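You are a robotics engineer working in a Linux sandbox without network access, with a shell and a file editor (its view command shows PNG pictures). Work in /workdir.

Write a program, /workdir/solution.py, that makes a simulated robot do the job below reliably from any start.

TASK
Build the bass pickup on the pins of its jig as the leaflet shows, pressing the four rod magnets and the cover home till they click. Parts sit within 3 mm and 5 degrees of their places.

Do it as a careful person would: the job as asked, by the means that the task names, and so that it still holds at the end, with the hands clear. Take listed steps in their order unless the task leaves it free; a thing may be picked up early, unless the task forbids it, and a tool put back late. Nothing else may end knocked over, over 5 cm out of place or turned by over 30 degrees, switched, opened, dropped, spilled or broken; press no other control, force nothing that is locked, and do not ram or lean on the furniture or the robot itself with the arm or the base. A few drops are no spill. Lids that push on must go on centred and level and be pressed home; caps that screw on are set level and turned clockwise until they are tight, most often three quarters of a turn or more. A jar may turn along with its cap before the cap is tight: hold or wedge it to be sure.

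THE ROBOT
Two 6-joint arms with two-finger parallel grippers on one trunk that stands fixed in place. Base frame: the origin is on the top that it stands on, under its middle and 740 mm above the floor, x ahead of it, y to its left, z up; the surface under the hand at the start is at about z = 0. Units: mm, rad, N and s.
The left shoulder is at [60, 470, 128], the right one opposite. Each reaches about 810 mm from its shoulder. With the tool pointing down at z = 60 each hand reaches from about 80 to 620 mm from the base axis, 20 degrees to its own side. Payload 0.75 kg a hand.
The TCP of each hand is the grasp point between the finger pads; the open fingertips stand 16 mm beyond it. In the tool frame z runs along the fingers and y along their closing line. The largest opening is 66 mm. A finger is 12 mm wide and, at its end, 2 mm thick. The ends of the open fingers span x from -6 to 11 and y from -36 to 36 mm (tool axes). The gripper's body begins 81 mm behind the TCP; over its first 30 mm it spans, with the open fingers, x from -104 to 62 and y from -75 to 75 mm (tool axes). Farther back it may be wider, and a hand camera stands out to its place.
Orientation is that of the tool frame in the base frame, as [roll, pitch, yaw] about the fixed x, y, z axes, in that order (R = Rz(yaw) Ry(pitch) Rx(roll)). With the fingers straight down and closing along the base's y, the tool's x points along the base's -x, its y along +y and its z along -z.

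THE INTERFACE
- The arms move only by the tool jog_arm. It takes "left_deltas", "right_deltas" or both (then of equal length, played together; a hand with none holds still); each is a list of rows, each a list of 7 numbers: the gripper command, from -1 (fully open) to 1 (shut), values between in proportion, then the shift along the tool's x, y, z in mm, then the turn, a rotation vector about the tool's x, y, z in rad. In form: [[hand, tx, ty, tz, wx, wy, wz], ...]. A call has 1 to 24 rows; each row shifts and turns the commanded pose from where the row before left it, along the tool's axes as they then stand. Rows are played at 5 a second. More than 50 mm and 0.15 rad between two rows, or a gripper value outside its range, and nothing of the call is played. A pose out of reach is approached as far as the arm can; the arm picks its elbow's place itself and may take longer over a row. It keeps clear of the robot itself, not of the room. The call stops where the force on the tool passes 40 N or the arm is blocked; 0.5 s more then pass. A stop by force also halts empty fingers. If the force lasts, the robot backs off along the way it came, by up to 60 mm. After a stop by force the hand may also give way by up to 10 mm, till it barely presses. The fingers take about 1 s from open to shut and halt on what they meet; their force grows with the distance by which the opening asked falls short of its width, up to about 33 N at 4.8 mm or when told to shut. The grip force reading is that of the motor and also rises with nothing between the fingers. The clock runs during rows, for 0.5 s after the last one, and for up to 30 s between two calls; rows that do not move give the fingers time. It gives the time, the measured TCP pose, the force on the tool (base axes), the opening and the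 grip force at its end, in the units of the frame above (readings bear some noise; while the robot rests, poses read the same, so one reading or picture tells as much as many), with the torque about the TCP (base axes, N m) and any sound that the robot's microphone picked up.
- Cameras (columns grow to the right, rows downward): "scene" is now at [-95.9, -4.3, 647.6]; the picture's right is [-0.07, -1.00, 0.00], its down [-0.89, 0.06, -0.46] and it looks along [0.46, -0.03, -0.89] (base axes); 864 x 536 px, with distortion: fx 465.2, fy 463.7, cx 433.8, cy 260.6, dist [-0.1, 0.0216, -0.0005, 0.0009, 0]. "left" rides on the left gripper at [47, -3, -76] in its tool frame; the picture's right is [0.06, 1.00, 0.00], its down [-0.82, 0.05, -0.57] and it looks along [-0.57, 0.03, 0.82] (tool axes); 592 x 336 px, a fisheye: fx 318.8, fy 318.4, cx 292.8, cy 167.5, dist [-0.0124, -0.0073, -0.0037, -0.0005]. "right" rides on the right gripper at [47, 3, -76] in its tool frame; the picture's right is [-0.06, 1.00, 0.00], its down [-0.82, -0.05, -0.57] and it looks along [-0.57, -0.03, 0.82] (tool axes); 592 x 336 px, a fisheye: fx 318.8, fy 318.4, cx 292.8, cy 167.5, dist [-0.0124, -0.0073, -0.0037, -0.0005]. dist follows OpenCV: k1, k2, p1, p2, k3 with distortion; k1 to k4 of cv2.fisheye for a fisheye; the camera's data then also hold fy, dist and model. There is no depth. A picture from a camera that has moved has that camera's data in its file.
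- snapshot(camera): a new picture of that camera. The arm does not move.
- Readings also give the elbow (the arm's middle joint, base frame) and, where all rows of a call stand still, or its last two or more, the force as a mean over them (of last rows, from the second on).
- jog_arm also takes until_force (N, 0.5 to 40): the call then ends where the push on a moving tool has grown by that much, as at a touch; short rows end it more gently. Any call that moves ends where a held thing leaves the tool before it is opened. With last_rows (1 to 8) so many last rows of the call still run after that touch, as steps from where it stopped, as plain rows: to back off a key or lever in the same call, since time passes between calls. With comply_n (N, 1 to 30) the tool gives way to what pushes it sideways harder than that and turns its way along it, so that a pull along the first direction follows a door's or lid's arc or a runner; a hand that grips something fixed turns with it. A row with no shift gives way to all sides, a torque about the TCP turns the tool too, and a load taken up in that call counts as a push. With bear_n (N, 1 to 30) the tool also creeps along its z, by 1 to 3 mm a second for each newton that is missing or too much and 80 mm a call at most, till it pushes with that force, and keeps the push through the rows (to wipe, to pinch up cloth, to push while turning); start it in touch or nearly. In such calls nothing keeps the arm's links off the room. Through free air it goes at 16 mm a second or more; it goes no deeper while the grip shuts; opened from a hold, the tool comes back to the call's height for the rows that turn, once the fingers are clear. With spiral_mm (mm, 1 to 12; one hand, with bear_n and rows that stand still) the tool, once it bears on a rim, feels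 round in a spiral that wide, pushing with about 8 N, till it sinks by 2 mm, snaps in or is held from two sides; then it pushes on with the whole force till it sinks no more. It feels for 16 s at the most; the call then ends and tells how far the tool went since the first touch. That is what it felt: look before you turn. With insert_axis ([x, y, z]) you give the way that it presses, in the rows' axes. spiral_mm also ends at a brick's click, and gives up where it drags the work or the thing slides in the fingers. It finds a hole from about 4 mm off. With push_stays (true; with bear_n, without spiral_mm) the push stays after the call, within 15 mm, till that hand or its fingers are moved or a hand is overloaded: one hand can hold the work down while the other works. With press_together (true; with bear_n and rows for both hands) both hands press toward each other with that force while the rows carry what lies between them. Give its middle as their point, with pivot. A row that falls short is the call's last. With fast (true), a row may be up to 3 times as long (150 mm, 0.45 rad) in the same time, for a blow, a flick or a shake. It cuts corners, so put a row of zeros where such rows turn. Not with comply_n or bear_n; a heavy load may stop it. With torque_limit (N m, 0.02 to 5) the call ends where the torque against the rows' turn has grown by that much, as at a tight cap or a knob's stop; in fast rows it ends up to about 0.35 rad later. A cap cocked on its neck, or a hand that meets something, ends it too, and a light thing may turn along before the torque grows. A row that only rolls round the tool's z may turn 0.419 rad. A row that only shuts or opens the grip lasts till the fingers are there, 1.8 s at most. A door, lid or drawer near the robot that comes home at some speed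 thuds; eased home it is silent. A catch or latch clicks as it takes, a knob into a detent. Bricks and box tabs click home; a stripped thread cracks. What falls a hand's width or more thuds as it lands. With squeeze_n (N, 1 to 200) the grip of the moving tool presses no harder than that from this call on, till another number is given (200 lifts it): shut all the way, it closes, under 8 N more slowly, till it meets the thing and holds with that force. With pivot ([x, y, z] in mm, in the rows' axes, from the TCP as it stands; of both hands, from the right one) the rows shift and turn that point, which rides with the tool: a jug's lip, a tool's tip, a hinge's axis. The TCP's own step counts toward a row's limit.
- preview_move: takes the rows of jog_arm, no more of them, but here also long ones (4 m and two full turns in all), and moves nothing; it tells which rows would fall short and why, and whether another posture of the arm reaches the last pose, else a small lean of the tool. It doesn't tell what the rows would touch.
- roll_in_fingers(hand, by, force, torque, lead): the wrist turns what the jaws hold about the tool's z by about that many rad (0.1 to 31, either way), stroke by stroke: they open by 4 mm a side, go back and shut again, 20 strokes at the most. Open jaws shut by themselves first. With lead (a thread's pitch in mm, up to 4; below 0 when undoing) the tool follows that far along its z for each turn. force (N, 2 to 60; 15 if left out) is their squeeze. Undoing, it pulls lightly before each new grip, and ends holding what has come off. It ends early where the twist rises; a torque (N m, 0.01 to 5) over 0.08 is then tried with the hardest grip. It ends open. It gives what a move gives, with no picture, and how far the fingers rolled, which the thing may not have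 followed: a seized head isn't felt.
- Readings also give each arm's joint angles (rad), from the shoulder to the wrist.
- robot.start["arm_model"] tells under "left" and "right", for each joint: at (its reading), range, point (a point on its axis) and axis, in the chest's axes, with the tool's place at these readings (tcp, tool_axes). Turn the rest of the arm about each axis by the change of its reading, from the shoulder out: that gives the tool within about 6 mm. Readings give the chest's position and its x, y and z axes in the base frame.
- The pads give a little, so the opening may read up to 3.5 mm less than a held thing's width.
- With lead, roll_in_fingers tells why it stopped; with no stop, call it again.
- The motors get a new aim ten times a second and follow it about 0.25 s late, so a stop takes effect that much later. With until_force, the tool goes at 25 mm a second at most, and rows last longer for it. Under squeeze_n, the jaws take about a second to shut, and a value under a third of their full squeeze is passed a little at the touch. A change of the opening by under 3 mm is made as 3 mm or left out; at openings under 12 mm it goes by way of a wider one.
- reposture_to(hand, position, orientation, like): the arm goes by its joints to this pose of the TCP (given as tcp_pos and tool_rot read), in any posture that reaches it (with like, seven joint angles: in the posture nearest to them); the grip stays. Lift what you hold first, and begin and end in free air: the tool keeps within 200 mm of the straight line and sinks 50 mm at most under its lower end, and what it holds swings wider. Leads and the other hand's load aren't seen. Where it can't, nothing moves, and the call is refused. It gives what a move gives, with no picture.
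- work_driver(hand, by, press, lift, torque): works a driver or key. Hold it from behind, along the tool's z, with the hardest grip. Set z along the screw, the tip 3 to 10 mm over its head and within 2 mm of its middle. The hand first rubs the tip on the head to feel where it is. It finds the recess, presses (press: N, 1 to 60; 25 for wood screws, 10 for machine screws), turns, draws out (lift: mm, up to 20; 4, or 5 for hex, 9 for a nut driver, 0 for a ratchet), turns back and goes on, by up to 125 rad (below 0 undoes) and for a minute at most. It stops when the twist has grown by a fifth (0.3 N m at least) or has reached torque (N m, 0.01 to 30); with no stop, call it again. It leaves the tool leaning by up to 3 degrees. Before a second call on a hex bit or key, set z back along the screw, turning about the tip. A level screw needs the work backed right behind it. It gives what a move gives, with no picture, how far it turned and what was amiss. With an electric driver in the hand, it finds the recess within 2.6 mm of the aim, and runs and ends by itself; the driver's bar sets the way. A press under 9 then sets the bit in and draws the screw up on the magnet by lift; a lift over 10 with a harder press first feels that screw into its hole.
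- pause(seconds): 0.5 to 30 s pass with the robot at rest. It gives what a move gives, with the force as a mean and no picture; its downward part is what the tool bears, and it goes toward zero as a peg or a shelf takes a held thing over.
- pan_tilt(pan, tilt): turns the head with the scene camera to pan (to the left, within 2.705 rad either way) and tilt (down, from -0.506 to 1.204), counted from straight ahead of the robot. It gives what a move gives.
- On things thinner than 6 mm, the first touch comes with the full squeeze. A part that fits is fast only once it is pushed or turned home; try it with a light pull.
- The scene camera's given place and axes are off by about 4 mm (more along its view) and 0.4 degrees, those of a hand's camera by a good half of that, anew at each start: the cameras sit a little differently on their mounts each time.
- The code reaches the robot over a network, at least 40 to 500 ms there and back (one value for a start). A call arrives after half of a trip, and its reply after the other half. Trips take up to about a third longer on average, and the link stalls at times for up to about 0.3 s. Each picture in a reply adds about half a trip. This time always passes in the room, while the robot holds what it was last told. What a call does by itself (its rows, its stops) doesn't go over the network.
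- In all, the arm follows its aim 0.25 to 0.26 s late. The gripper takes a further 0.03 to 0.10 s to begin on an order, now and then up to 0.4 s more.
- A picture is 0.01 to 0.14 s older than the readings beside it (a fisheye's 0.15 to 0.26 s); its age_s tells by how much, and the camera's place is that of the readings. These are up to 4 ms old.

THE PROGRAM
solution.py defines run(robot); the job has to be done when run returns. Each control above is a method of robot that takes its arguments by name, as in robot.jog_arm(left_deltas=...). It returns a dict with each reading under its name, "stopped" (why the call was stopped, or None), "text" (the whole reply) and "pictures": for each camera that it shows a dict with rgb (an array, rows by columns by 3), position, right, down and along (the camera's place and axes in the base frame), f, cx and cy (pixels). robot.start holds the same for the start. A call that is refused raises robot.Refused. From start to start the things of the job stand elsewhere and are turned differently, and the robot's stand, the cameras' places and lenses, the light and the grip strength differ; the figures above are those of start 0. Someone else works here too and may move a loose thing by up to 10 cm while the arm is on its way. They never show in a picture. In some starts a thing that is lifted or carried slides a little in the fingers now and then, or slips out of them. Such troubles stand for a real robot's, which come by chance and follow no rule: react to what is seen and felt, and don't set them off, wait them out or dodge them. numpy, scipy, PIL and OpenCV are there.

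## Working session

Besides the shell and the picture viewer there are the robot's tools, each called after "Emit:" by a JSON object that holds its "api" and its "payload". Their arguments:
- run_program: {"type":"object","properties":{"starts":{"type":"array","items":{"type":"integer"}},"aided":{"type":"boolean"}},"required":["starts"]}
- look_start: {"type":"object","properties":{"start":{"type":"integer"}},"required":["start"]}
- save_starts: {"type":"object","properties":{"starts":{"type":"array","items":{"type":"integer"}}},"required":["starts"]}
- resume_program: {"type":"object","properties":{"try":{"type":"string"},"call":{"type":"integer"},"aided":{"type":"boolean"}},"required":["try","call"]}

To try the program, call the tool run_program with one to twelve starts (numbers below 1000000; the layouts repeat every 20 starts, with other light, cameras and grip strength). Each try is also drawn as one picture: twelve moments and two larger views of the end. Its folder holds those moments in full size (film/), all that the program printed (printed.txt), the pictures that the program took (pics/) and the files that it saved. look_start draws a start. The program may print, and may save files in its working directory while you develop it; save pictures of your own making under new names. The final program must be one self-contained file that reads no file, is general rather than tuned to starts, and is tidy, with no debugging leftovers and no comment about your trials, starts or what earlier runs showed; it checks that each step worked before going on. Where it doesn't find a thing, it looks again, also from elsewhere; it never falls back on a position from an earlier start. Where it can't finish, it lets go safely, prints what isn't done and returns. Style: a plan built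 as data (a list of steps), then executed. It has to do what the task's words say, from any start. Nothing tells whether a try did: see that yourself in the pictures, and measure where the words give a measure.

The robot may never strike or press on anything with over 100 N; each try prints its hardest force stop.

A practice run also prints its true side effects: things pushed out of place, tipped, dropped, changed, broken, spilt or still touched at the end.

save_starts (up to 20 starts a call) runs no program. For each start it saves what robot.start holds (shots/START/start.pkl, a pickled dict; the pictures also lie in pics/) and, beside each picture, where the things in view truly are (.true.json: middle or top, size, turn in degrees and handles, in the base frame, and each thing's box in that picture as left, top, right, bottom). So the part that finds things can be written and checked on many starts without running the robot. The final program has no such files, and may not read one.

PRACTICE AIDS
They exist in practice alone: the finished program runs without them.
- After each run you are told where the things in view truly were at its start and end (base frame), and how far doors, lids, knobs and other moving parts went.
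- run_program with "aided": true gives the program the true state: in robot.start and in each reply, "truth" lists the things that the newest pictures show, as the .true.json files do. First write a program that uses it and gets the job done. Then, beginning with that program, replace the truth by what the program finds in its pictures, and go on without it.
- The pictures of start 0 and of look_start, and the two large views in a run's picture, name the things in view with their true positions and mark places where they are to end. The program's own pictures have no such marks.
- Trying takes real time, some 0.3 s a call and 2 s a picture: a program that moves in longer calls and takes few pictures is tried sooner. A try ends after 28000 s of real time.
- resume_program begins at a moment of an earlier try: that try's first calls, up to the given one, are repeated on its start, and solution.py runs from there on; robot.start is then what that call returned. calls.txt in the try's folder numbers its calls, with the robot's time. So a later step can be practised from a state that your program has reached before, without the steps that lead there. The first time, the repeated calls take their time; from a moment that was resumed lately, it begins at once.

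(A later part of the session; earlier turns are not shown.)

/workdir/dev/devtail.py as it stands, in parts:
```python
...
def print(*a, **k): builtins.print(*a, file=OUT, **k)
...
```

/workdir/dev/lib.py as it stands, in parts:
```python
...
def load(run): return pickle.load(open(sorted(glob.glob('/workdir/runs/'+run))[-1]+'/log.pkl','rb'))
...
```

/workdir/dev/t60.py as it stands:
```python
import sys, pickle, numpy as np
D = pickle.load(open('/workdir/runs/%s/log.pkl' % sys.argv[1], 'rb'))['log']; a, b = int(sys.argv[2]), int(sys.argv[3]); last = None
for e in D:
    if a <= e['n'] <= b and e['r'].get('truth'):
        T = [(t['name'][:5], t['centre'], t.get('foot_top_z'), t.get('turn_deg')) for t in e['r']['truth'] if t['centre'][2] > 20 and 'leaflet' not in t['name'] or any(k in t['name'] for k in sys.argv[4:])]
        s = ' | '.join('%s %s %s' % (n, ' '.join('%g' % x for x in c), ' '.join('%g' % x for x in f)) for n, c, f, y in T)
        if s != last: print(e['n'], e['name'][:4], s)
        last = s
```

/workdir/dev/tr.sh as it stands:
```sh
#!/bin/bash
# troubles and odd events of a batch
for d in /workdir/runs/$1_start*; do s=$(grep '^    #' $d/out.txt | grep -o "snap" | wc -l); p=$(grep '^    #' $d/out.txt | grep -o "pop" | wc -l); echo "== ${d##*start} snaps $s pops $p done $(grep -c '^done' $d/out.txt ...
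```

Emit:
{"api": "run_program", "payload": {"starts": [6000,6001,6002,6003,6004,6005,6006,6007,6008,6009,6010,6011], "aided": true}}

```text
start 6000: the program ran to its end; ended at 555 s after 373 calls; force stops 0; side effects: none; picture: runs/041_start6000/film.png
truly, at the start (base frame, mm): long bobbin plate middle [326.0, 187.0, 17.0], turned -94.0 degrees; copper coil middle [407.0, 69.0, 6.0], turned -7.0 degrees; short bobbin plate middle [406.0, 181.0, 17.0], turned -94.0 degrees; rod magnet middle [297.0, 49.0, 5.0], turned 12.0 degrees; rod magnet middle [460.0, -171.0, 5.0], turned -114.0 degrees; rod magnet middle [459.0, -259.0, 5.0], turned -48.0 degrees; rod magnet middle [516.0, -124.0, 5.0], turned -24.0 degrees; oval pickup cover middle [184.0, 5.0, 8.0], turned -115.0 degrees; ribbed parts board middle [366.0, 184.0, 8.0], turned -94.0 degrees; magnet rack middle [430.0, -279.0, 7.0], turned -51.0 degrees; leaflet middle [657.0, -37.0, 133.0], turned -95.0 degrees
truly, at the end (base frame, mm): long bobbin plate middle [370.0, -70.0, 31.0], turned 90.0 degrees; copper coil middle [407.0, 69.0, 6.0], turned -7.0 degrees; short bobbin plate middle [406.0, 181.0, 17.0], turned -94.0 degrees; rod magnet middle [370.0, -79.0, 40.0], turned -1.0 degrees; rod magnet middle [370.0, -60.0, 40.0], turned -44.0 degrees; rod magnet middle [370.0, -98.0, 40.0], turned -29.0 degrees; rod magnet middle [370.0, -41.0, 40.0], turned -91.0 degrees; oval pickup cover middle [184.0, 5.0, 8.0], turned -115.0 degrees; magnet rack middle [429.0, -279.0, 7.0], turned -51.0 degrees; ribbed parts board middle [366.0, 184.0, 8.0], turned -94.0 degrees

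start 6001: the program ran to its end; ended at 489 s after 322 calls; force stops 0; side effects: none; picture: runs/041_start6001/film.png
truly, at the start (base frame, mm): long bobbin plate middle [273.0, 143.0, 17.0], turned -57.0 degrees; copper coil middle [546.0, -268.0, 6.0], turned -32.0 degrees; short bobbin plate middle [340.0, 187.0, 17.0], turned -57.0 degrees; rod magnet middle [357.0, 25.0, 5.0], turned -97.0 degrees; rod magnet middle [283.0, -261.0, 5.0], turned 67.0 degrees; rod magnet middle [206.0, 17.0, 5.0], turned 113.0 degrees; rod magnet middle [399.0, -90.0, 5.0], turned 164.0 degrees; oval pickup cover middle [98.0, -78.0, 8.0], turned 55.0 degrees; ribbed parts board middle [307.0, 165.0, 8.0], turned -57.0 degrees; leaflet middle [539.0, 32.0, 133.0], turned -86.0 degrees; magnet rack middle [200.0, -290.0, 7.0], turned -90.0 degrees
truly, at the end (base frame, mm): long bobbin plate middle [270.0, -70.0, 31.0], turned 90.0 degrees; copper coil middle [546.0, -268.0, 6.0], turned -32.0 degrees; short bobbin plate middle [340.0, 187.0, 17.0], turned -57.0 degrees; rod magnet middle [270.0, -79.0, 40.0], turned -79.0 degrees; rod magnet middle [270.0, -41.0, 40.0], turned -74.0 degrees; rod magnet middle [270.0, -98.0, 40.0], turned -103.0 degrees; rod magnet middle [270.0, -60.0, 40.0], turned 21.0 degrees; oval pickup cover middle [98.0, -78.0, 8.0], turned 55.0 degrees; magnet rack middle [200.0, -290.0, 7.0], turned -90.0 degrees; ribbed parts board middle [307.0, 165.0, 8.0], turned -57.0 degrees

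start 6002: the program ran to its end; ended at 446 s after 303 calls; force stops 0; side effects: none; picture: runs/041_start6002/film.png
truly, at the start (base frame, mm): long bobbin plate middle [306.0, 349.0, 17.0], turned -116.0 degrees; copper coil middle [464.0, 75.0, 6.0], turned -161.0 degrees; short bobbin plate middle [378.0, 314.0, 17.0], turned -116.0 degrees; rod magnet middle [173.0, 76.0, 5.0], turned 43.0 degrees; rod magnet middle [197.0, -41.0, 5.0], turned 16.0 degrees; rod magnet middle [209.0, 74.0, 5.0], turned -26.0 degrees; rod magnet middle [283.0, 64.0, 5.0], turned 39.0 degrees; oval pickup cover middle [406.0, -77.0, 8.0], turned 40.0 degrees; ribbed parts board middle [342.0, 332.0, 8.0], turned -116.0 degrees; magnet rack middle [300.0, -140.0, 7.0], turned -90.0 degrees
truly, at the end (base frame, mm): long bobbin plate middle [370.0, 80.0, 31.0], turned -90.0 degrees; copper coil middle [458.0, 152.0, 6.0], turned 148.0 degrees; short bobbin plate middle [378.0, 314.0, 17.0], turned -116.0 degrees; rod magnet middle [370.0, 109.0, 40.0], turned -110.0 degrees; rod magnet middle [370.0, 71.0, 40.0], turned -104.0 degrees; rod magnet middle [370.0, 52.0, 40.0], turned -120.0 degrees; rod magnet middle [370.0, 90.0, 40.0], turned -134.0 degrees; oval pickup cover middle [406.0, -77.0, 8.0], turned 40.0 degrees; ribbed parts board middle [342.0, 332.0, 8.0], turned -116.0 degrees; magnet rack middle [300.0, -140.0, 7.0], turned -90.0 degrees

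start 6003: the program ran to its end; ended at 442 s after 321 calls; force stops 0; side effects: none; picture: runs/041_start6003/film.png
truly, at the start (base frame, mm): long bobbin plate middle [195.0, 182.0, 17.0], turned -59.0 degrees; copper coil middle [320.0, -325.0, 6.0], turned 59.0 degrees; short bobbin plate middle [263.0, 223.0, 17.0], turned -59.0 degrees; rod magnet middle [183.0, 49.0, 5.0], turned 47.0 degrees; rod magnet middle [327.0, -178.0, 5.0], turned 63.0 degrees; rod magnet middle [215.0, -422.0, 5.0], turned 156.0 degrees; rod magnet middle [47.0, -221.0, 5.0], turned -6.0 degrees; oval pickup cover middle [131.0, -163.0, 8.0], turned -10.0 degrees; leaflet middle [492.0, 14.0, 133.0], turned -95.0 degrees; ribbed parts board middle [229.0, 203.0, 8.0], turned -59.0 degrees; magnet rack middle [200.0, -290.0, 7.0], turned -90.0 degrees
truly, at the end (base frame, mm): long bobbin plate middle [270.0, -70.0, 31.0], turned 90.0 degrees; copper coil middle [320.0, -328.0, 6.0], turned 60.0 degrees; short bobbin plate middle [263.0, 223.0, 17.0], turned -59.0 degrees; rod magnet middle [270.0, -79.0, 40.0], turned -75.0 degrees; rod magnet middle [270.0, -60.0, 40.0], turned -61.0 degrees; rod magnet middle [270.0, -41.0, 40.0], turned -76.0 degrees; rod magnet middle [270.0, -98.0, 40.0], turned -26.0 degrees; oval pickup cover middle [131.0, -163.0, 8.0], turned -10.0 degrees; magnet rack middle [200.0, -290.0, 7.0], turned -90.0 degrees; ribbed parts board middle [229.0, 203.0, 8.0], turned -59.0 degrees

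start 6004: the program ran to its end; ended at 900 s after 544 calls; force stops 0; side effects: none; picture: runs/041_start6004/film.png
truly, at the start (base frame, mm): long bobbin plate middle [286.0, 248.0, 17.0], turned -62.0 degrees; copper coil middle [343.0, -136.0, 6.0], turned 15.0 degrees; short bobbin plate middle [357.0, 285.0, 17.0], turned -62.0 degrees; rod magnet middle [274.0, -308.0, 5.0], turned 43.0 degrees; rod magnet middle [164.0, -46.0, 5.0], turned 147.0 degrees; rod magnet middle [451.0, 99.0, 5.0], turned 33.0 degrees; rod magnet middle [440.0, -72.0, 5.0], turned -55.0 degrees; oval pickup cover middle [406.0, 71.0, 8.0], turned -90.0 degrees; ribbed parts board middle [322.0, 266.0, 8.0], turned -62.0 degrees; magnet rack middle [250.0, -190.0, 7.0], turned -90.0 degrees; leaflet middle [593.0, 9.0, 133.0], turned -86.0 degrees
truly, at the end (base frame, mm): long bobbin plate middle [320.0, 30.0, 31.0], turned -90.0 degrees; copper coil middle [343.0, -136.0, 6.0], turned 15.0 degrees; short bobbin plate middle [357.0, 285.0, 17.0], turned -62.0 degrees; rod magnet middle [320.0, 59.0, 40.0], turned -118.0 degrees; rod magnet middle [320.0, 21.0, 40.0], turned -94.0 degrees; rod magnet middle [386.0, 88.0, 20.0], turned 2.0 degrees; rod magnet middle [320.0, 40.0, 40.0], turned -119.0 degrees; oval pickup cover middle [377.0, 69.0, 8.0], turned -89.0 degrees; ribbed parts board middle [322.0, 266.0, 8.0], turned -62.0 degrees; magnet rack middle [250.0, -190.0, 7.0], turned -90.0 degrees

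start 6005: the program ran to its end; ended at 988 s after 677 calls; force stops 0; side effects: none; picture: runs/041_start6005/film.png
truly, at the start (base frame, mm): long bobbin plate middle [149.0, 248.0, 17.0], turned -109.0 degrees; copper coil middle [246.0, -130.0, 6.0], turned -86.0 degrees; short bobbin plate middle [224.0, 221.0, 17.0], turned -109.0 degrees; rod magnet middle [120.0, 44.0, 5.0], turned -122.0 degrees; rod magnet middle [291.0, -31.0, 5.0], turned -177.0 degrees; rod magnet middle [454.0, -241.0, 5.0], turned 112.0 degrees; rod magnet middle [155.0, -79.0, 5.0], turned 73.0 degrees; oval pickup cover middle [345.0, -268.0, 8.0], turned 86.0 degrees; leaflet middle [462.0, 128.0, 133.0], turned -77.0 degrees; ribbed parts board middle [186.0, 234.0, 8.0], turned -109.0 degrees; magnet rack middle [150.0, -190.0, 7.0], turned -90.0 degrees
truly, at the end (base frame, mm): long bobbin plate middle [220.0, 30.0, 31.0], turned 90.0 degrees; copper coil middle [247.0, -136.0, 6.0], turned -86.0 degrees; short bobbin plate middle [224.0, 221.0, 17.0], turned -109.0 degrees; rod magnet middle [220.0, 39.0, 40.0], turned -43.0 degrees; rod magnet middle [220.0, 20.0, 40.0], turned -48.0 degrees; rod magnet middle [239.0, -123.0, 21.0], turned 166.0 degrees; rod magnet middle [220.0, 58.0, 40.0], turned 165.0 degrees; oval pickup cover middle [345.0, -268.0, 8.0], turned 86.0 degrees; ribbed parts board middle [186.0, 234.0, 8.0], turned -109.0 degrees; magnet rack middle [150.0, -190.0, 7.0], turned -90.0 degrees; leaflet middle [462.0, 128.0, 133.0], turned -77.0 degrees

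start 6006: the program ran to its end; ended at 426 s after 264 calls; force stops 0; side effects: none; picture: runs/041_start6006/film.png
truly, at the start (base frame, mm): long bobbin plate middle [120.0, 211.0, 17.0], turned -109.0 degrees; copper coil middle [284.0, -224.0, 6.0], turned 166.0 degrees; short bobbin plate middle [196.0, 185.0, 17.0], turned -109.0 degrees; rod magnet middle [136.0, -109.0, 5.0], turned 83.0 degrees; rod magnet middle [311.0, -301.0, 5.0], turned 77.0 degrees; rod magnet middle [310.0, -395.0, 5.0], turned -12.0 degrees; rod magnet middle [205.0, -343.0, 5.0], turned -128.0 degrees; oval pickup cover middle [312.0, -130.0, 8.0], turned 123.0 degrees; leaflet middle [463.0, 50.0, 133.0], turned -90.0 degrees; ribbed parts board middle [158.0, 198.0, 8.0], turned -109.0 degrees; magnet rack middle [150.0, -240.0, 7.0], turned -90.0 degrees
truly, at the end (base frame, mm): long bobbin plate middle [220.0, -20.0, 31.0], turned -90.0 degrees; copper coil middle [284.0, -224.0, 6.0], turned 166.0 degrees; short bobbin plate middle [196.0, 185.0, 17.0], turned -109.0 degrees; rod magnet middle [220.0, -10.0, 40.0], turned -75.0 degrees; rod magnet middle [220.0, -29.0, 40.0], turned -78.0 degrees; rod magnet middle [220.0, 9.0, 40.0], turned -40.0 degrees; rod magnet middle [220.0, -48.0, 40.0], turned -15.0 degrees; oval pickup cover middle [312.0, -130.0, 8.0], turned 123.0 degrees; magnet rack middle [150.0, -240.0, 7.0], turned -90.0 degrees; ribbed parts board middle [158.0, 198.0, 8.0], turned -109.0 degrees

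start 6007: the program ran to its end; ended at 478 s after 312 calls; force stops 0; side effects: none; picture: runs/041_start6007/film.png
truly, at the start (base frame, mm): long bobbin plate middle [249.0, 256.0, 17.0], turned -112.0 degrees; copper coil middle [103.0, 12.0, 6.0], turned 9.0 degrees; short bobbin plate middle [323.0, 226.0, 17.0], turned -112.0 degrees; rod magnet middle [357.0, -100.0, 5.0], turned -18.0 degrees; rod magnet middle [447.0, -261.0, 5.0], turned -115.0 degrees; rod magnet middle [293.0, -132.0, 5.0], turned -65.0 degrees; rod magnet middle [179.0, 41.0, 5.0], turned 173.0 degrees; oval pickup cover middle [310.0, -217.0, 8.0], turned -98.0 degrees; ribbed parts board middle [286.0, 241.0, 8.0], turned -112.0 degrees; leaflet middle [536.0, 55.0, 133.0], turned -90.0 degrees; magnet rack middle [200.0, -190.0, 7.0], turned -90.0 degrees
truly, at the end (base frame, mm): long bobbin plate middle [270.0, 30.0, 31.0], turned -90.0 degrees; copper coil middle [103.0, 12.0, 6.0], turned 9.0 degrees; short bobbin plate middle [323.0, 226.0, 17.0], turned -112.0 degrees; rod magnet middle [270.0, 21.0, 40.0], turned -75.0 degrees; rod magnet middle [270.0, 59.0, 40.0], turned -75.0 degrees; rod magnet middle [270.0, 40.0, 40.0], turned -75.0 degrees; rod magnet middle [270.0, 2.0, 40.0], turned 135.0 degrees; oval pickup cover middle [310.0, -214.0, 8.0], turned -98.0 degrees; ribbed parts board middle [286.0, 241.0, 8.0], turned -112.0 degrees; magnet rack middle [200.0, -190.0, 7.0], turned -90.0 degrees

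start 6008: the program ran to its end; ended at 1490 s after 797 calls; force stops 0; side effects: none; picture: runs/041_start6008/film.png
truly, at the start (base frame, mm): long bobbin plate middle [157.0, 194.0, 17.0], turned -93.0 degrees; copper coil middle [397.0, -377.0, 6.0], turned -30.0 degrees; short bobbin plate middle [237.0, 189.0, 17.0], turned -93.0 degrees; rod magnet middle [183.0, -226.0, 5.0], turned -86.0 degrees; rod magnet middle [186.0, 69.0, 5.0], turned 148.0 degrees; rod magnet middle [61.0, -303.0, 5.0], turned -145.0 degrees; rod magnet middle [195.0, -327.0, 5.0], turned -127.0 degrees; oval pickup cover middle [330.0, -190.0, 8.0], turned -98.0 degrees; ribbed parts board middle [197.0, 191.0, 8.0], turned -93.0 degrees; magnet rack middle [250.0, -240.0, 7.0], turned -90.0 degrees; leaflet middle [587.0, 49.0, 133.0], turned -82.0 degrees
truly, at the end (base frame, mm): long bobbin plate middle [320.0, -20.0, 31.0], turned -90.0 degrees; copper coil middle [397.0, -377.0, 6.0], turned -30.0 degrees; short bobbin plate middle [237.0, 189.0, 17.0], turned -93.0 degrees; rod magnet middle [354.0, -210.0, 10.0], turned -33.0 degrees; rod magnet middle [320.0, 8.0, 40.0], turned 58.0 degrees; rod magnet middle [320.0, -30.0, 40.0], turned -91.0 degrees; rod magnet middle [320.0, -11.0, 40.0], turned -31.0 degrees; oval pickup cover middle [323.0, -192.0, 8.0], turned -98.0 degrees; magnet rack middle [250.0, -240.0, 7.0], turned -90.0 degrees; ribbed parts board middle [197.0, 191.0, 8.0], turned -93.0 degrees

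start 6009: the program ran to its end; ended at 503 s after 356 calls; force stops 0; side effects: none; picture: runs/041_start6009/film.png
truly, at the start (base frame, mm): long bobbin plate middle [274.0, 154.0, 17.0], turned -105.0 degrees; copper coil middle [273.0, -164.0, 6.0], turned 142.0 degrees; short bobbin plate middle [352.0, 133.0, 17.0], turned -105.0 degrees; rod magnet middle [480.0, -53.0, 5.0], turned -84.0 degrees; rod magnet middle [259.0, -13.0, 5.0], turned -91.0 degrees; rod magnet middle [446.0, -94.0, 5.0], turned 138.0 degrees; rod magnet middle [181.0, -77.0, 5.0], turned -89.0 degrees; oval pickup cover middle [439.0, -235.0, 8.0], turned -122.0 degrees; ribbed parts board middle [313.0, 143.0, 8.0], turned -105.0 degrees; magnet rack middle [300.0, -290.0, 7.0], turned -90.0 degrees; leaflet middle [625.0, -143.0, 133.0], turned -89.0 degrees
truly, at the end (base frame, mm): long bobbin plate middle [370.0, -70.0, 31.0], turned 90.0 degrees; copper coil middle [273.0, -164.0, 6.0], turned 142.0 degrees; short bobbin plate middle [352.0, 133.0, 17.0], turned -105.0 degrees; rod magnet middle [370.0, -42.0, 40.0], turned -90.0 degrees; rod magnet middle [370.0, -80.0, 40.0], turned -58.0 degrees; rod magnet middle [370.0, -61.0, 40.0], turned -58.0 degrees; rod magnet middle [370.0, -99.0, 40.0], turned -114.0 degrees; oval pickup cover middle [445.0, -238.0, 8.0], turned -117.0 degrees; magnet rack middle [300.0, -290.0, 7.0], turned -90.0 degrees; ribbed parts board middle [313.0, 143.0, 8.0], turned -105.0 degrees; short tone bar middle [250.0, 810.0, 7.0], turned 0.0 degrees

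start 6010: the program ran to its end; ended at 434 s after 313 calls; force stops 0; side effects: none; picture: runs/041_start6010/film.png
truly, at the start (base frame, mm): long bobbin plate middle [165.0, 255.0, 17.0], turned -53.0 degrees; copper coil middle [151.0, 64.0, 6.0], turned -46.0 degrees; short bobbin plate middle [229.0, 303.0, 17.0], turned -53.0 degrees; rod magnet middle [371.0, -154.0, 5.0], turned -16.0 degrees; rod magnet middle [104.0, -276.0, 5.0], turned -172.0 degrees; rod magnet middle [163.0, -84.0, 5.0], turned 40.0 degrees; rod magnet middle [277.0, -311.0, 5.0], turned 29.0 degrees; oval pickup cover middle [286.0, -128.0, 8.0], turned 91.0 degrees; magnet rack middle [200.0, -190.0, 7.0], turned -90.0 degrees; leaflet middle [529.0, 111.0, 133.0], turned -91.0 degrees; ribbed parts board middle [197.0, 279.0, 8.0], turned -53.0 degrees
truly, at the end (base frame, mm): long bobbin plate middle [270.0, 30.0, 31.0], turned -90.0 degrees; copper coil middle [151.0, 64.0, 6.0], turned -46.0 degrees; short bobbin plate middle [229.0, 303.0, 17.0], turned -53.0 degrees; rod magnet middle [270.0, 21.0, 40.0], turned -76.0 degrees; rod magnet middle [270.0, 2.0, 40.0], turned -71.0 degrees; rod magnet middle [270.0, 40.0, 40.0], turned -75.0 degrees; rod magnet middle [270.0, 59.0, 40.0], turned -15.0 degrees; oval pickup cover middle [286.0, -128.0, 8.0], turned 91.0 degrees; ribbed parts board middle [197.0, 279.0, 8.0], turned -53.0 degrees; magnet rack middle [200.0, -190.0, 7.0], turned -90.0 degrees

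start 6011: the program ran to its end; ended at 470 s after 323 calls; force stops 0; side effects: none; picture: runs/041_start6011/film.png
truly, at the start (base frame, mm): long bobbin plate middle [240.0, 242.0, 17.0], turned -98.0 degrees; copper coil middle [174.0, -3.0, 6.0], turned 81.0 degrees; short bobbin plate middle [319.0, 230.0, 17.0], turned -98.0 degrees; rod magnet middle [429.0, 68.0, 5.0], turned 132.0 degrees; rod magnet middle [58.0, -100.0, 5.0], turned -123.0 degrees; rod magnet middle [307.0, 100.0, 5.0], turned 85.0 degrees; rod magnet middle [382.0, -319.0, 5.0], turned -22.0 degrees; oval pickup cover middle [166.0, -298.0, 8.0], turned 89.0 degrees; ribbed parts board middle [279.0, 236.0, 8.0], turned -98.0 degrees; magnet rack middle [250.0, -240.0, 7.0], turned -90.0 degrees; leaflet middle [595.0, -6.0, 133.0], turned -93.0 degrees
truly, at the end (base frame, mm): long bobbin plate middle [320.0, -20.0, 31.0], turned 90.0 degrees; copper coil middle [174.0, -3.0, 6.0], turned 81.0 degrees; short bobbin plate middle [319.0, 230.0, 17.0], turned -98.0 degrees; rod magnet middle [320.0, -10.0, 40.0], turned -58.0 degrees; rod magnet middle [320.0, -29.0, 40.0], turned -59.0 degrees; rod magnet middle [320.0, -48.0, 40.0], turned 148.0 degrees; rod magnet middle [320.0, 9.0, 40.0], turned -39.0 degrees; oval pickup cover middle [166.0, -298.0, 8.0], turned 89.0 degrees; magnet rack middle [250.0, -240.0, 7.0], turned -90.0 degrees; ribbed parts board middle [279.0, 236.0, 8.0], turned -98.0 degrees
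```

```bash
cd /workdir/dev; ./tr.sh 041 4; python3 ins.py 041 magnet 230 | sed 's/stopped[^|]*//' | grep -v "^... [lr]l-[0-9]* | t F [0-9]* [^|]* | #[0-9]* it sank[^|]*snap[^|]*$"
```

```text
== 6000 snaps 4 pops 0 done 5
magnet 3: the magnet is not where it was
== 6001 snaps 4 pops 0 done 5
== 6002 snaps 4 pops 0 done 5
== 6003 snaps 4 pops 0 done 5
== 6004 snaps 3 pops 0 done 4
3 magnet 3: the magnet is not where it was
2 magnet 4: the fingers did not get round the magnet
magnet 4: the hand has less room at the magnet than it seemed
magnet 4: the fingers did not get round the magnet
magnet 4: the hand has less room at the magnet than it seemed
2 magnet 4: the magnet is not where it was
magnet 4: the fingers did not get round the magnet
magnet 4: the magnet is not where it was
magnet 4: the fingers did not get round the magnet
magnet 4: the magnet is not where it was
magnet 4: the fingers did not get round the magnet
stopped: gave up after 12 attempts (the fingers did not get round the magnet); not done: magnet 4
Traceback (most recent call last):
<run_path>.Trouble: gave up after 12 attempts (the fingers did not get round the magnet)

== 6005 snaps 3 pops 0 done 4
magnet 1: the magnet is not where it was
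magnet 4: the fingers did not close on the magnet
2 magnet 4: the magnet is not where it was
magnet 4: the magnet does not go into its seat
6 magnet 4: the magnet is not where it was
magnet 4: neither hand can get at the magnet
stopped: gave up after 12 attempts (neither hand can get at the magnet); not done: magnet 4
Traceback (most recent call last):
<run_path>.Trouble: gave up after 12 attempts (neither hand can get at the magnet)

== 6006 snaps 4 pops 0 done 5
== 6007 snaps 4 pops 0 done 5
== 6008 snaps 3 pops 0 done 4
magnet 3: the magnet does not go into its seat
magnet 3: the fingers did not get round the magnet
8 magnet 4: the magnet is not where it was
magnet 4: the hand has less room at the magnet than it seemed
3 magnet 4: the magnet is not where it was
stopped: gave up after 12 attempts (the magnet is not where it was); not done: magnet 4
Traceback (most recent call last):
<run_path>.Trouble: gave up after 12 attempts (the magnet is not where it was)

== 6009 snaps 4 pops 0 done 5
== 6010 snaps 4 pops 0 done 5
== 6011 snaps 4 pops 0 done 5
magnet 4: the magnet is not where it was
002 ll-40 | t T 9 [0.5 0.3 3.4 -0.3 1.1 -0.3] | #297 it sank  [-0.2, -0.2, -0.8], snap
005 rl-40 | t F 5 [-0.5 1. 2.3 -0.1 -0.1 0.3] | #384  [1.4, 1.2, -0.5] | t T 1 [0.9 -0.4 -0.9 -1.5 -0.9 0.1] | t T 2 [0.5 0. -0.4 -1.1 -0.7 0.1] | t F 3 [-0.3 -1.1 -0.6 -0.5 -0.4 0.4] | t T 1 [0.1 0.6 -1.1 -1.5 -1. -0.2] | t F 6 [0. -0.4 2.5 -0.3 -0.3 -0.4] | #403  [3.8, 0.0, -0.2] | t F 3 [-0.3 -0.2 -1.3 -0.5 -0.3 0.2] | t F 3 [0.3 -0. -1.6 -0.7 -0.5 0.2] | t F 3 [0. -0.1 -1.5 -0.5 -0.4 0.2] | t T 2 [-0.4 -0.2 -1. -0.1 -0.2 0.2] | t F 6 [0.3 0.2 1.4 -0.4 -0.2 0.3] | #426  [0.5, -1.5, -0.6] | t F 3 [-0.2 0.1 -2.9 0.5 0.1 0.4] | t F 3 [0.6 0. -1.9 -1. -0.7 0.3] | t T 1 [0.2 -0.5 -1.2 -1. -0.7 0.1] |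 t T 2 [-0.1 0. -0.9 -0.3 -0.3 0.3] | t F 5 [0. -0.4 2.8 -0.3 -0.1 -0.3] | #446  [5.9, -6.5, -0.4] | t F 3 [-0.3 0.3 -0.5 -0.4 -0.1 0.1] | t F 3 [-0.2 0.3 -2.4 -0.1 0.2 0.1] | t F 3 [1.2 -1.3 -2.2 -1.4 -0.6 -0.1] | te: the magnet does not go into its seat | t T 2 [0.1 0.3 0.4 0.1 0.1 -0.2] | t T 2 [0. 0. 0.4 0.3 0.2 -0.2] | t F 3 [-0.8 0.4 0. 0.2 -0. -0.5] | t T 2 [-0.3 -0.7 -0.2 0.3 0. -0.1] | t T 1 [-0.3 0.3 -0.8 -0.1 -0.2 -0.4] | t T 1 [11.8 -0.3 -0.9 -0.4 -0.6 0.5]
006 rl-40 | t T 7 [-0.1 0.5 3.3 0.4 0.4 0.3] | #214 it sank  [0.0, -0.6, -2.2], snap
008 ll-40 | t T 8 [-0.1 -0.6 3.4 0.1 0.5 0.5] | #132 it sank  [0.0, 0.0, -2.2], snap
008 rl-40 | t F 25 [-1. -0.4 -0.3 -0.6 -0.1 -0.2] | #277  [1.3, 1.8, -0.6] | t T 2 [0.4 -1. -0.5 -0.9 -0.7 0.2] | t T 2 [-0.2 -0.7 0.3 -0.4 -0.3 0.3] | t F 3 [-0.2 0.2 -0.7 -0.4 -0.3 0.2] | t F 3 [-0.3 -0.1 -1.2 -0. -0.1 0.3] | t F 5 [0.3 -0.3 3. -0.9 -0.2 -0.1] | #298  [-0.3, -2.1, -0.4] | t F 3 [0.6 0.1 -0.5 0.3 0. 0.3] | t F 3 [0.2 -0.4 -1. -0. -0.4 0.2] | t T 2 [0.5 -0.9 -0.9 -1. -0.7 0.1] | t F 3 [0.3 0.3 -0.8 -0.1 -0.3 0.4] | t F 4 [0.3 -0.7 2.5 -1.2 -0.9 -0.3] | #319  [-0.4, 3.1, -0.1] | t T 1 [-0.3 0.4 -0.7 -1. -0.5 0.2] | t F 3 [0.4 -0.1 0.4 -0.5 -0.2 0.3] | t F 3 [0. 0.2 -2.1 -0.3 -0.1 0.4] | t F 3 [-0.2 0.3 -0.6 -0.3 -0.2 0.1] | t F 4 [0.7 -0.4 2.6 -0.2 -0.5 0.2] | #339  [2.3, 1.2, -0.6] | t F 3 [0.2 -0.5 -0.5 -0.9 -0.4 0.2] | t T 2 [0.8 -0.4 -0.8 -1.2 -0.8 -0.2] | t F 3 [-0.4 0.4 -2.1 -0.4 -0.2 0.1] | t F 3 [0.6 0.4 -1. -0.7 -0.3 0.3] | te: the magnet does not go into its seat | t F 3 [0.1 -0.3 -1.5 -0.6 -0.5 -0.2] | t T 1 [-0.1 -0.7 -0.3 -0.3 -0.4 -0.1] | t T 1 [-0.2 0.1 -1. -0.9 -0.8 -0.4] | t F 3 [0.8 -0.9 -1.5 -0.1 -0.1 -0.1] | t F 3 [0.6 -0.1 -0.6 0.3 -0.1 -0.2] | t T 7 [1.2 -0.8 0.2 -0.2 -0.8 -0.1]
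008 rl-40 | t F 8 [0.5 -0.3 2.4 -1.2 -0.6 -0.3] | #520  [1.1, 0.6, -1.8] | t T 1 [-0.4 -0.5 -0.7 -1.2 -0.5 0.1] | t F 3 [0.2 0.5 -1.7 -0.5 0. 0.5] | t F 1 [1.9 -0. 2.5 -0.1 -0.6 -0.4] | #531  [0.0, 1.2, -3.1] | t F 3 [-0.1 -0.8 -1.1 -0.8 -0.6 0.2] | t T 2 [-0.3 -0.4 -0.5 -0.2 -0.3 0.3] | t T 1 [-0.2 -0.2 -0.6 -1.4 -0.7 0. ] | t F 5 [-0. -0.1 2.5 -0.2 -0.4 -0.8] | #548  [0.6, 0.9, -2.0] | t T 1 [0.4 0.3 -0.8 -1.3 -0.7 0. ] | t T 2 [-0. -0.8 -0.9 -1. -0.5 0. ] | t T 1 [0.1 -0.6 -0.9 -0.8 -0.5 -0.1] | t F 4 [-0.1 -0.4 2.4 -0.1 -0. -0. ] | #562 it sank  [-0.5, -0.6, -2.8], snap
009 rl-40 | t T 7 [-0.1 0.7 3.1 -0.5 0.2 -0.3] | #276 it sank  [-0.4, -0.9, -2.0], snap
```

```bash
cd /workdir/dev; sed -n '/^#1[0-9][0-9] S.* magnet/,$p' /workdir/runs/041_start6004/out.txt | awk '/done: magnet 3/{f=1} f' | head -40 | cut -c1-140 | sed 's/  */ /g'; python3 t60.py 041_start6004 1 1 | cut -c1-300; echo; grep -n "S.* magnet\|^  [gal] \|^  s .*magn" /workdir/runs/041_start6005/out.txt | tail -42 | head -30| cut -c1-140 | sed 's/  */ /g'
```

```text
done: magnet 3 pressed into the long plate
#364 STAGE magnet left h270 l-10 r0.0 a0 g14 e0 cost 2.8 at [422. 90. 5.]
 s #366 magnet m0.57 [-10.9 -14.5 0.3 -0.2]
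 s #368 magnet m0.50 [0.4 0.3 0.4 0.3]
 t True 1 [ -2.4 0.1 -14.2 -0.3 -0.5 0.5] F[ 1.2 -0.8 5.3]
 s #370 magnet m0.53 [0.2 0.2 0.1 0.1]
magnet 4 pressed into the long plate: the fingers did not get round the magnet
#380 STAGE magnet right h270 l30 r0.0 a0 g14 e0 cost 3.5 at [418. 90. 5.]
 s #382 magnet m0.53 [-9.7 1.9 -0.1 1.2]
 s #384 magnet m0.30 [-0.4 0.1 -0.6 0.2]
 t True 2 [ 9.6 2.9 -13.8 -0.8 1.2 0.2] F[ 7.7 6.2 12.1]
 s #387 magnet m0.31 [ 1.3 0.5 -0. -0.1]
magnet 4 pressed into the long plate: the fingers did not get round the magnet
#397 SEAT magnet right h90 l-40 r0.0 a-6 g14 e0 cost 0.9 at [406. 88. 5.]
 s #399 magnet m0.44 [-12.8 20.7 1.8 -7.1]
magnet 4 pressed into the long plate: the hand has less room at the magnet than it seemed
#409 STAGE magnet left h83 l0 r0.0 a0 g14 e0 cost 2.3 at [393. 109. 7.]
 s #411 magnet m0.51 [ -1.6 -17.5 -0.2 7.1]
 s #413 magnet m0.32 [0.1 0.1 0.3 0.2]
 t True 2 [ 2.3 -1.6 -13.7 0.4 0.8 0.2] F[ 6.2 -8.2 11.8]
 s #416 magnet m0.35 [-1. 0.4 0. -0. ]
magnet 4 pressed into the long plate: the fingers did not get round the magnet
#426 SEAT magnet right h90 l-35 r0.0 a-6 g14 e0 cost 1.8 at [402. 90. 5.]
 s #429 magnet m0.47 [-11.6 14.2 1.1 -7.4]
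magnet 4 pressed into the long plate: the hand has less room at the magnet than it seemed
#439 SEAT magnet right h83 l-40 r0.0 a-6 g14 e0 cost 1.3 at [390. 104. 6.]
 s #442 magnet m0.53 [ 4.3 -1. 0. 2.9]
 s #444 magnet m0.19 [0. 0. 0. 0.]
magnet 4 pressed into the long plate: the magnet is not where it was
#454 STAGE magnet left h90 l0 r0.0 a0 g14 e0 cost 2.3 at [402. 90. 5.]
 s #456 magnet m0.44 [-9.4 4.6 0.2 0.4]
 s #458 magnet m0.20 [0. 0. 0. 0.]
magnet 4 pressed into the long plate: the magnet is not where it was
#468 STAGE magnet left h270 l-10 r0.0 a0 g14 e0 cost 2.8 at [402. 90. 5.]
 s #470 magnet m0.51 [-13.3 -10.7 0.4 0.8]
 s #472 magnet m0.38 [-0.2 -0.1 -0.3 -0. ]
 t True 2 [ -3.3 0.9 -15.3 -0.2 -0.1 -0.1] F[-6. 8.3 12. ]
 s #475 magnet m0.30 [-0.9 -0.2 0.1 -0.1]
magnet 4 pressed into the long plate: the fingers did not get round the magnet
#485 SEAT magnet right h91 l-35 r0.0 a-6 g14 e0 cost 1.0 at [388. 79. 5.]
1 prev 

66:#238 STAGE magnet right h23 l0 r0.0 a0 g14 e0 cost 2.0 at [ 454. -246. 5.]
67: s #240 magnet m0.59 [-1.1 1.4 -0.3 -0.1]
68: s #242 magnet m0.74 [ 0.1 0.3 -0.7 0.1]
70: s #253 magnet m0.88 [ 0.1 0.1 0. -0. ]
71: g 8.1 [ 3.4 -0. 11. ]
73:#274 STAGE magnet right h0 l0 r0.0 a0 g14 e1 cost 2.7 at [250. 0. 17.]
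74: s #276 magnet m0.28 [ 2.5 4.6 0.1 -0.7]
75: s #278 magnet m0.29 [ 0. -0. -0. 0.4]
77: s #292 magnet m0.33 [-0.4 0.2 -0.3 0.1]
79:#304 STAGE magnet left h360 l10 r0.0 a0 g14 e1 cost 3.2 at [252. 5. 16.]
80: s #307 magnet m0.26 [0. 0. 0. 0.]
82:#331 STAGE magnet right h225 l30 r0.0 a4 g14 e1 cost 3.9 at [ 458. -136. 5.]
83: s #334 magnet m0.01 [0. 0. 0. 0.]
85:#348 SEAT magnet right h180 l-40 r0.0 a-6 g14 e0 cost 0.9 at [ 222. -122. 5.]
86: s #351 magnet m0.50 [-10.4 2.4 0.7 0.3]
87: s #353 magnet m0.27 [ 0.1 -0. 0. -0.2]
89: s #367 magnet m0.31 [ 0.2 -0.4 0.2 -0.3]
90: g 8.1 [ 1.4 0. 15.7]
91: a #375 [ 0.3 0.1 33.7 0.3 0. -0.2] m0.43 slid [0. 0. 0. 0.] jig m0.80 [0.1 0. 0.4]
92: l #378 m0.45 slid [ 2.3 -0.2 1. -0.3]
93: a #378 [-3.2 1.1 11.8 0. -0.3 -0.1] m0.45 slid [ 2.3 -0.2 1. -0.3] jig m0.75 [-0.1 0.1 0.4]
100: a #393 [-3.2 5.5 8. -1. 0.5 -0.6] m0.46 slid [ 0.1 -0. 0. -0. ] jig m0.75 [-0.2 -0.1 0.5]
101: a #396 [-0.5 0.5 9.8 0.1 -0.1 -0.1] m0.44 slid [0. 0. 0. 0.] jig m0.74 [-0.1 -0.2 0.2]
108: a #416 [-1. 4.6 8.3 0.7 1.1 -0.3] m0.48 slid [ 0.1 0. 0. -0. ] jig m0.74 [-0.1 0.1 0.4]
109: a #419 [-0. -0.4 9.6 0.2 0. 0.4] m0.45 slid [-0. -0. -0. -0.] jig m0.78 [-0.2 0.1 0.5]
116: a #437 [-1.1 1.9 8.5 -0.1 1.3 -0.7] m0.45 slid [0. 0. 0. 0.] jig m0.74 [ 0.1 -0.1 0.4]
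117: a #440 [ 0.3 -0.6 10.9 -0.2 0. -0.1] m0.51 slid [ 0. -0.1 0. -0. ] jig m0.79 [-0.2 -0.2 0.3]
130:#502 STAGE magnet right h225 l30 r0.0 a4 g14 e1 cost 5.0 at [ 458. -136. 5.]
131: s #505 magnet m0.00 [0. 0. 0. 0.]
133:#519 STAGE magnet right h0 l10 r0.0 a0 g14 e1 cost 3.0 at [182. 28. 17.]
```

View /workdir/runs/041_start6004/film.png

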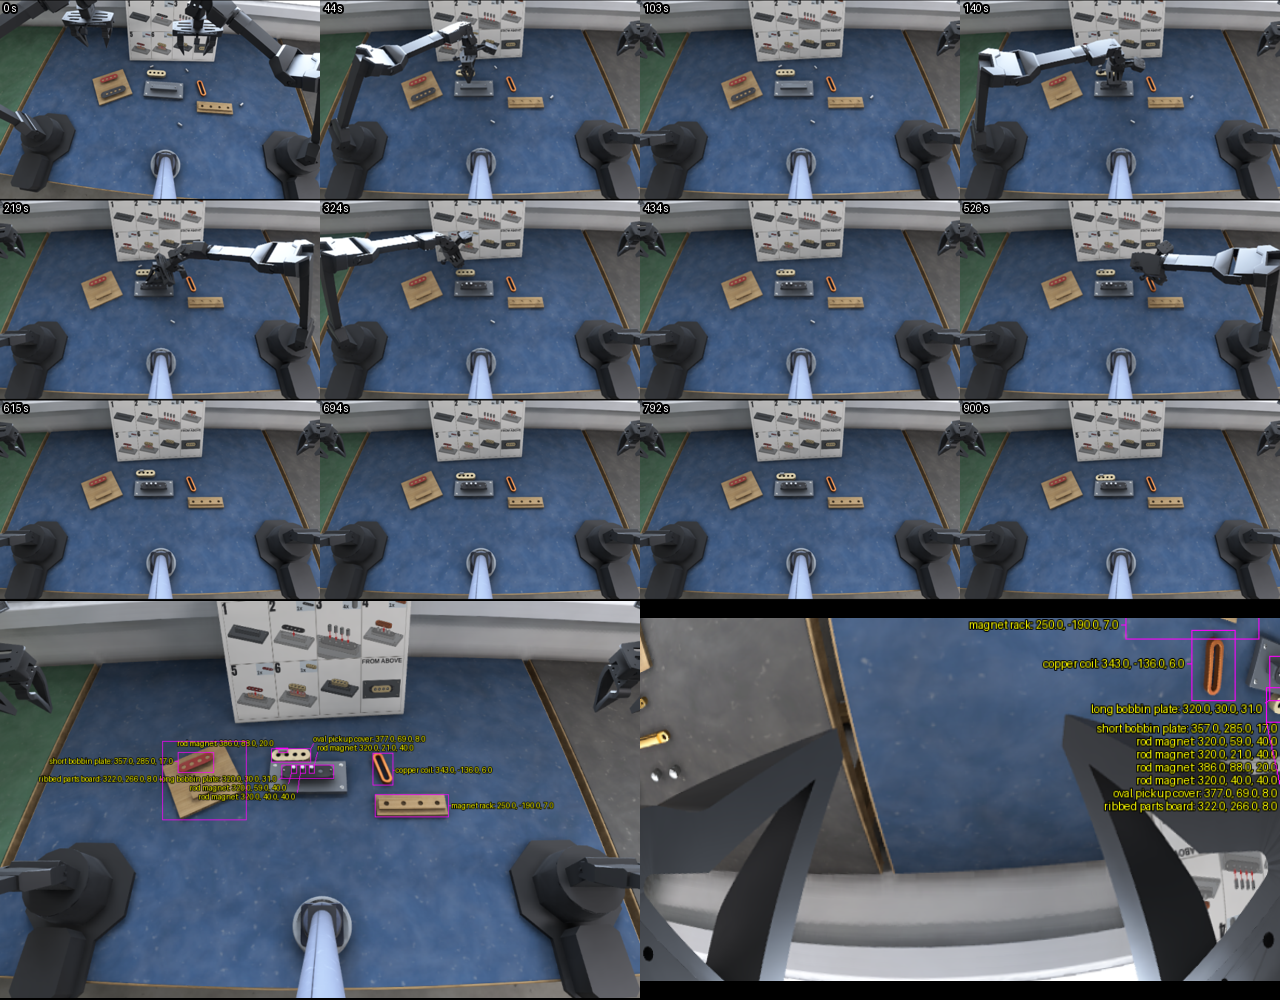

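```bash
cd /workdir/dev; cat > t68.py <<'E'
import sys, pickle, numpy as np
# changes of the loose things' true places over the calls:  RUN name
D = pickle.load(open('/workdir/runs/%s/log.pkl' % sys.argv[1], 'rb')); seen = []
lo, hi = (int(sys.argv[3]), int(sys.argv[4])) if len(sys.argv) > 3 else (0, 1e9)
for e in D['log']:
    if e['name'] != 'snapshot' or not lo <= e['n'] <= hi: continue
    for t in e['r'].get('truth', []):
        if sys.argv[2] in t['name'] and not any(np.abs(np.array(t['centre']) - s).max() < 4 for s in seen) and not 38 < t['centre'][2]:
            seen.append(np.array(t['centre'])); print(e['n'], e['tag'], e['kw']['camera'], t['name'][:10], t['centre'], 'tilt', t.get('tilt'), 'yaw', t.get('yaw'))
E
for s in 4 5 8; do echo == $s; python3 t68.py 041_start600$s "rod mag" | tail -n +5; grep "^#.*magnet\|^magnet" /workdir/runs/041_start600$s/out.txt | head -14 | sed 's/ pressed into the long plate//' | cut -c1-100; done
```

```text
== 4
215 lay scene rod magnet [416.0, 89.0, 20.0] tilt 90 yaw 1.0
302 lay scene rod magnet [360.0, -178.0, 5.0] tilt 90 yaw -150.0
377 pick scene rod magnet [412.0, 88.0, 20.0] tilt 90 yaw 0.0
387 pick right rod magnet [413.0, 93.0, 20.0] tilt 90 yaw 0.0
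394 pick scene rod magnet [399.0, 86.0, 20.0] tilt 90 yaw 0.0
482 pick scene rod magnet [394.0, 85.0, 20.0] tilt 90 yaw 1.0
523 pick right rod magnet [386.0, 88.0, 20.0] tilt 90 yaw 3.0
#97 SEAT magnet right h128 l-40 r0.0 a-6 g14 e0 cost 0.9 at [ 272. -308.    5.]
#142 SEAT magnet right h38 l-35 r0.0 a-6 g14 e0 cost 2.0 at [436. -70.   5.]
#186 STAGE magnet left h300 l-20 r0.0 a0 g14 e0 cost 2.6 at [444. 100.   5.]
#218 SEAT magnet right h90 l-35 r0.0 a-6 g14 e0 cost 1.1 at [422.  92.   5.]
magnet 3: the magnet is not where it was
#234 SEAT magnet right h90 l-40 r0.0 a-6 g14 e0 cost 1.9 at [422.  92.   5.]
magnet 3: the magnet is not where it was
#250 STAGE magnet left h90 l0 r0.0 a0 g14 e0 cost 2.3 at [422.  90.   5.]
magnet 3: the magnet is not where it was
#265 STAGE magnet right h330 l10 r0.0 a0 g14 e1 cost 2.8 at [160. -46.   5.]
#305 SEAT magnet right h300 l-40 r0.0 a-6 g14 e0 cost 0.8 at [ 358. -178.    5.]
#364 STAGE magnet left h270 l-10 r0.0 a0 g14 e0 cost 2.8 at [422.  90.   5.]
magnet 4: the fingers did not get round the magnet
#380 STAGE magnet right h270 l30 r0.0 a0 g14 e0 cost 3.5 at [418.  90.   5.]
== 5
97 pick right rod magnet [144.0, -20.0, 5.0] tilt 90 yaw 77.0
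271 lay scene rod magnet [221.0, -119.0, 10.0] tilt 0 yaw 169.0
483 lay scene rod magnet [239.0, -123.0, 21.0] tilt 0 yaw 166.0
#92 SEAT magnet right h165 l-40 r0.0 a-6 g14 e0 cost 0.9 at [156. -80.   5.]
magnet 1: the magnet is not where it was
#108 SEAT magnet right h165 l-40 r0.0 a-6 g14 e0 cost 0.9 at [144. -22.   5.]
#148 SEAT magnet right h150 l-35 r0.0 a-6 g14 e0 cost 1.1 at [122.  42.   5.]
#194 SEAT magnet right h90 l-40 r0.0 a-6 g14 e0 cost 1.3 at [292. -34.   5.]
#238 STAGE magnet right h23 l0 r0.0 a0 g14 e0 cost 2.0 at [ 454. -246.    5.]
#274 STAGE magnet right h0 l0 r0.0 a0 g14 e1 cost 2.7 at [250.   0.  17.]
magnet 4: the fingers did not close on the magnet
#304 STAGE magnet left h360 l10 r0.0 a0 g14 e1 cost 3.2 at [252.   5.  16.]
magnet 4: the magnet is not where it was
#331 STAGE magnet right h225 l30 r0.0 a4 g14 e1 cost 3.9 at [ 458. -136.    5.]
magnet 4: the magnet is not where it was
#348 SEAT magnet right h180 l-40 r0.0 a-6 g14 e0 cost 0.9 at [ 222. -122.    5.]
magnet 4: the magnet does not go into its seat
== 8
222 lay scene rod magnet [355.0, -214.0, 10.0] tilt 0 yaw -34.0
383 lay scene rod magnet [353.0, -210.0, 10.0] tilt 0 yaw -33.0
418 lay scene rod magnet [348.0, -208.0, 23.0] tilt 120 yaw -173.0
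437 pick scene rod magnet [361.0, -197.0, 5.0] tilt 90 yaw 118.0
484 lay scene rod magnet [228.0, -89.0, 5.0] tilt 90 yaw 60.0
#96 SEAT magnet left h232 l-40 r0.0 a-6 g14 e0 cost 0.9 at [192.  72.   5.]
#145 SEAT magnet right h142 l-40 r0.0 a-6 g14 e0 cost 0.9 at [ 196. -332.    5.]
#193 STAGE magnet right h7 l0 r0.0 a0 g14 e0 cost 1.9 at [ 184. -230.    5.]
#225 SEAT magnet right h150 l-40 r0.0 a-6 g14 e0 cost 0.8 at [ 368. -222.    5.]
magnet 3: the magnet does not go into its seat
#386 STAGE magnet right h38 l30 r0.0 a0 g14 e1 cost 3.2 at [  60. -306.    5.]
#421 SEAT magnet right h330 l-35 r0.0 a-6 g14 e0 cost 1.3 at [ 366. -218.    5.]
magnet 3: the fingers did not get round the magnet
#442 STAGE magnet right h30 l0 r0.0 a0 g14 e0 cost 1.9 at [ 366. -200.    5.]
#487 SEAT magnet right h150 l-40 r0.0 a-6 g14 e0 cost 0.8 at [230. -90.   5.]
#575 SEAT magnet right h0 l-45 r0.0 a-6 g14 e0 cost 1.7 at [ 366. -218.    5.]
magnet 4: the magnet is not where it was
#596 STAGE magnet right h90 l0 r0.0 a0 g14 e1 cost 3.3 at [ 366. -218.    5.]
magnet 4: the magnet is not where it was
```

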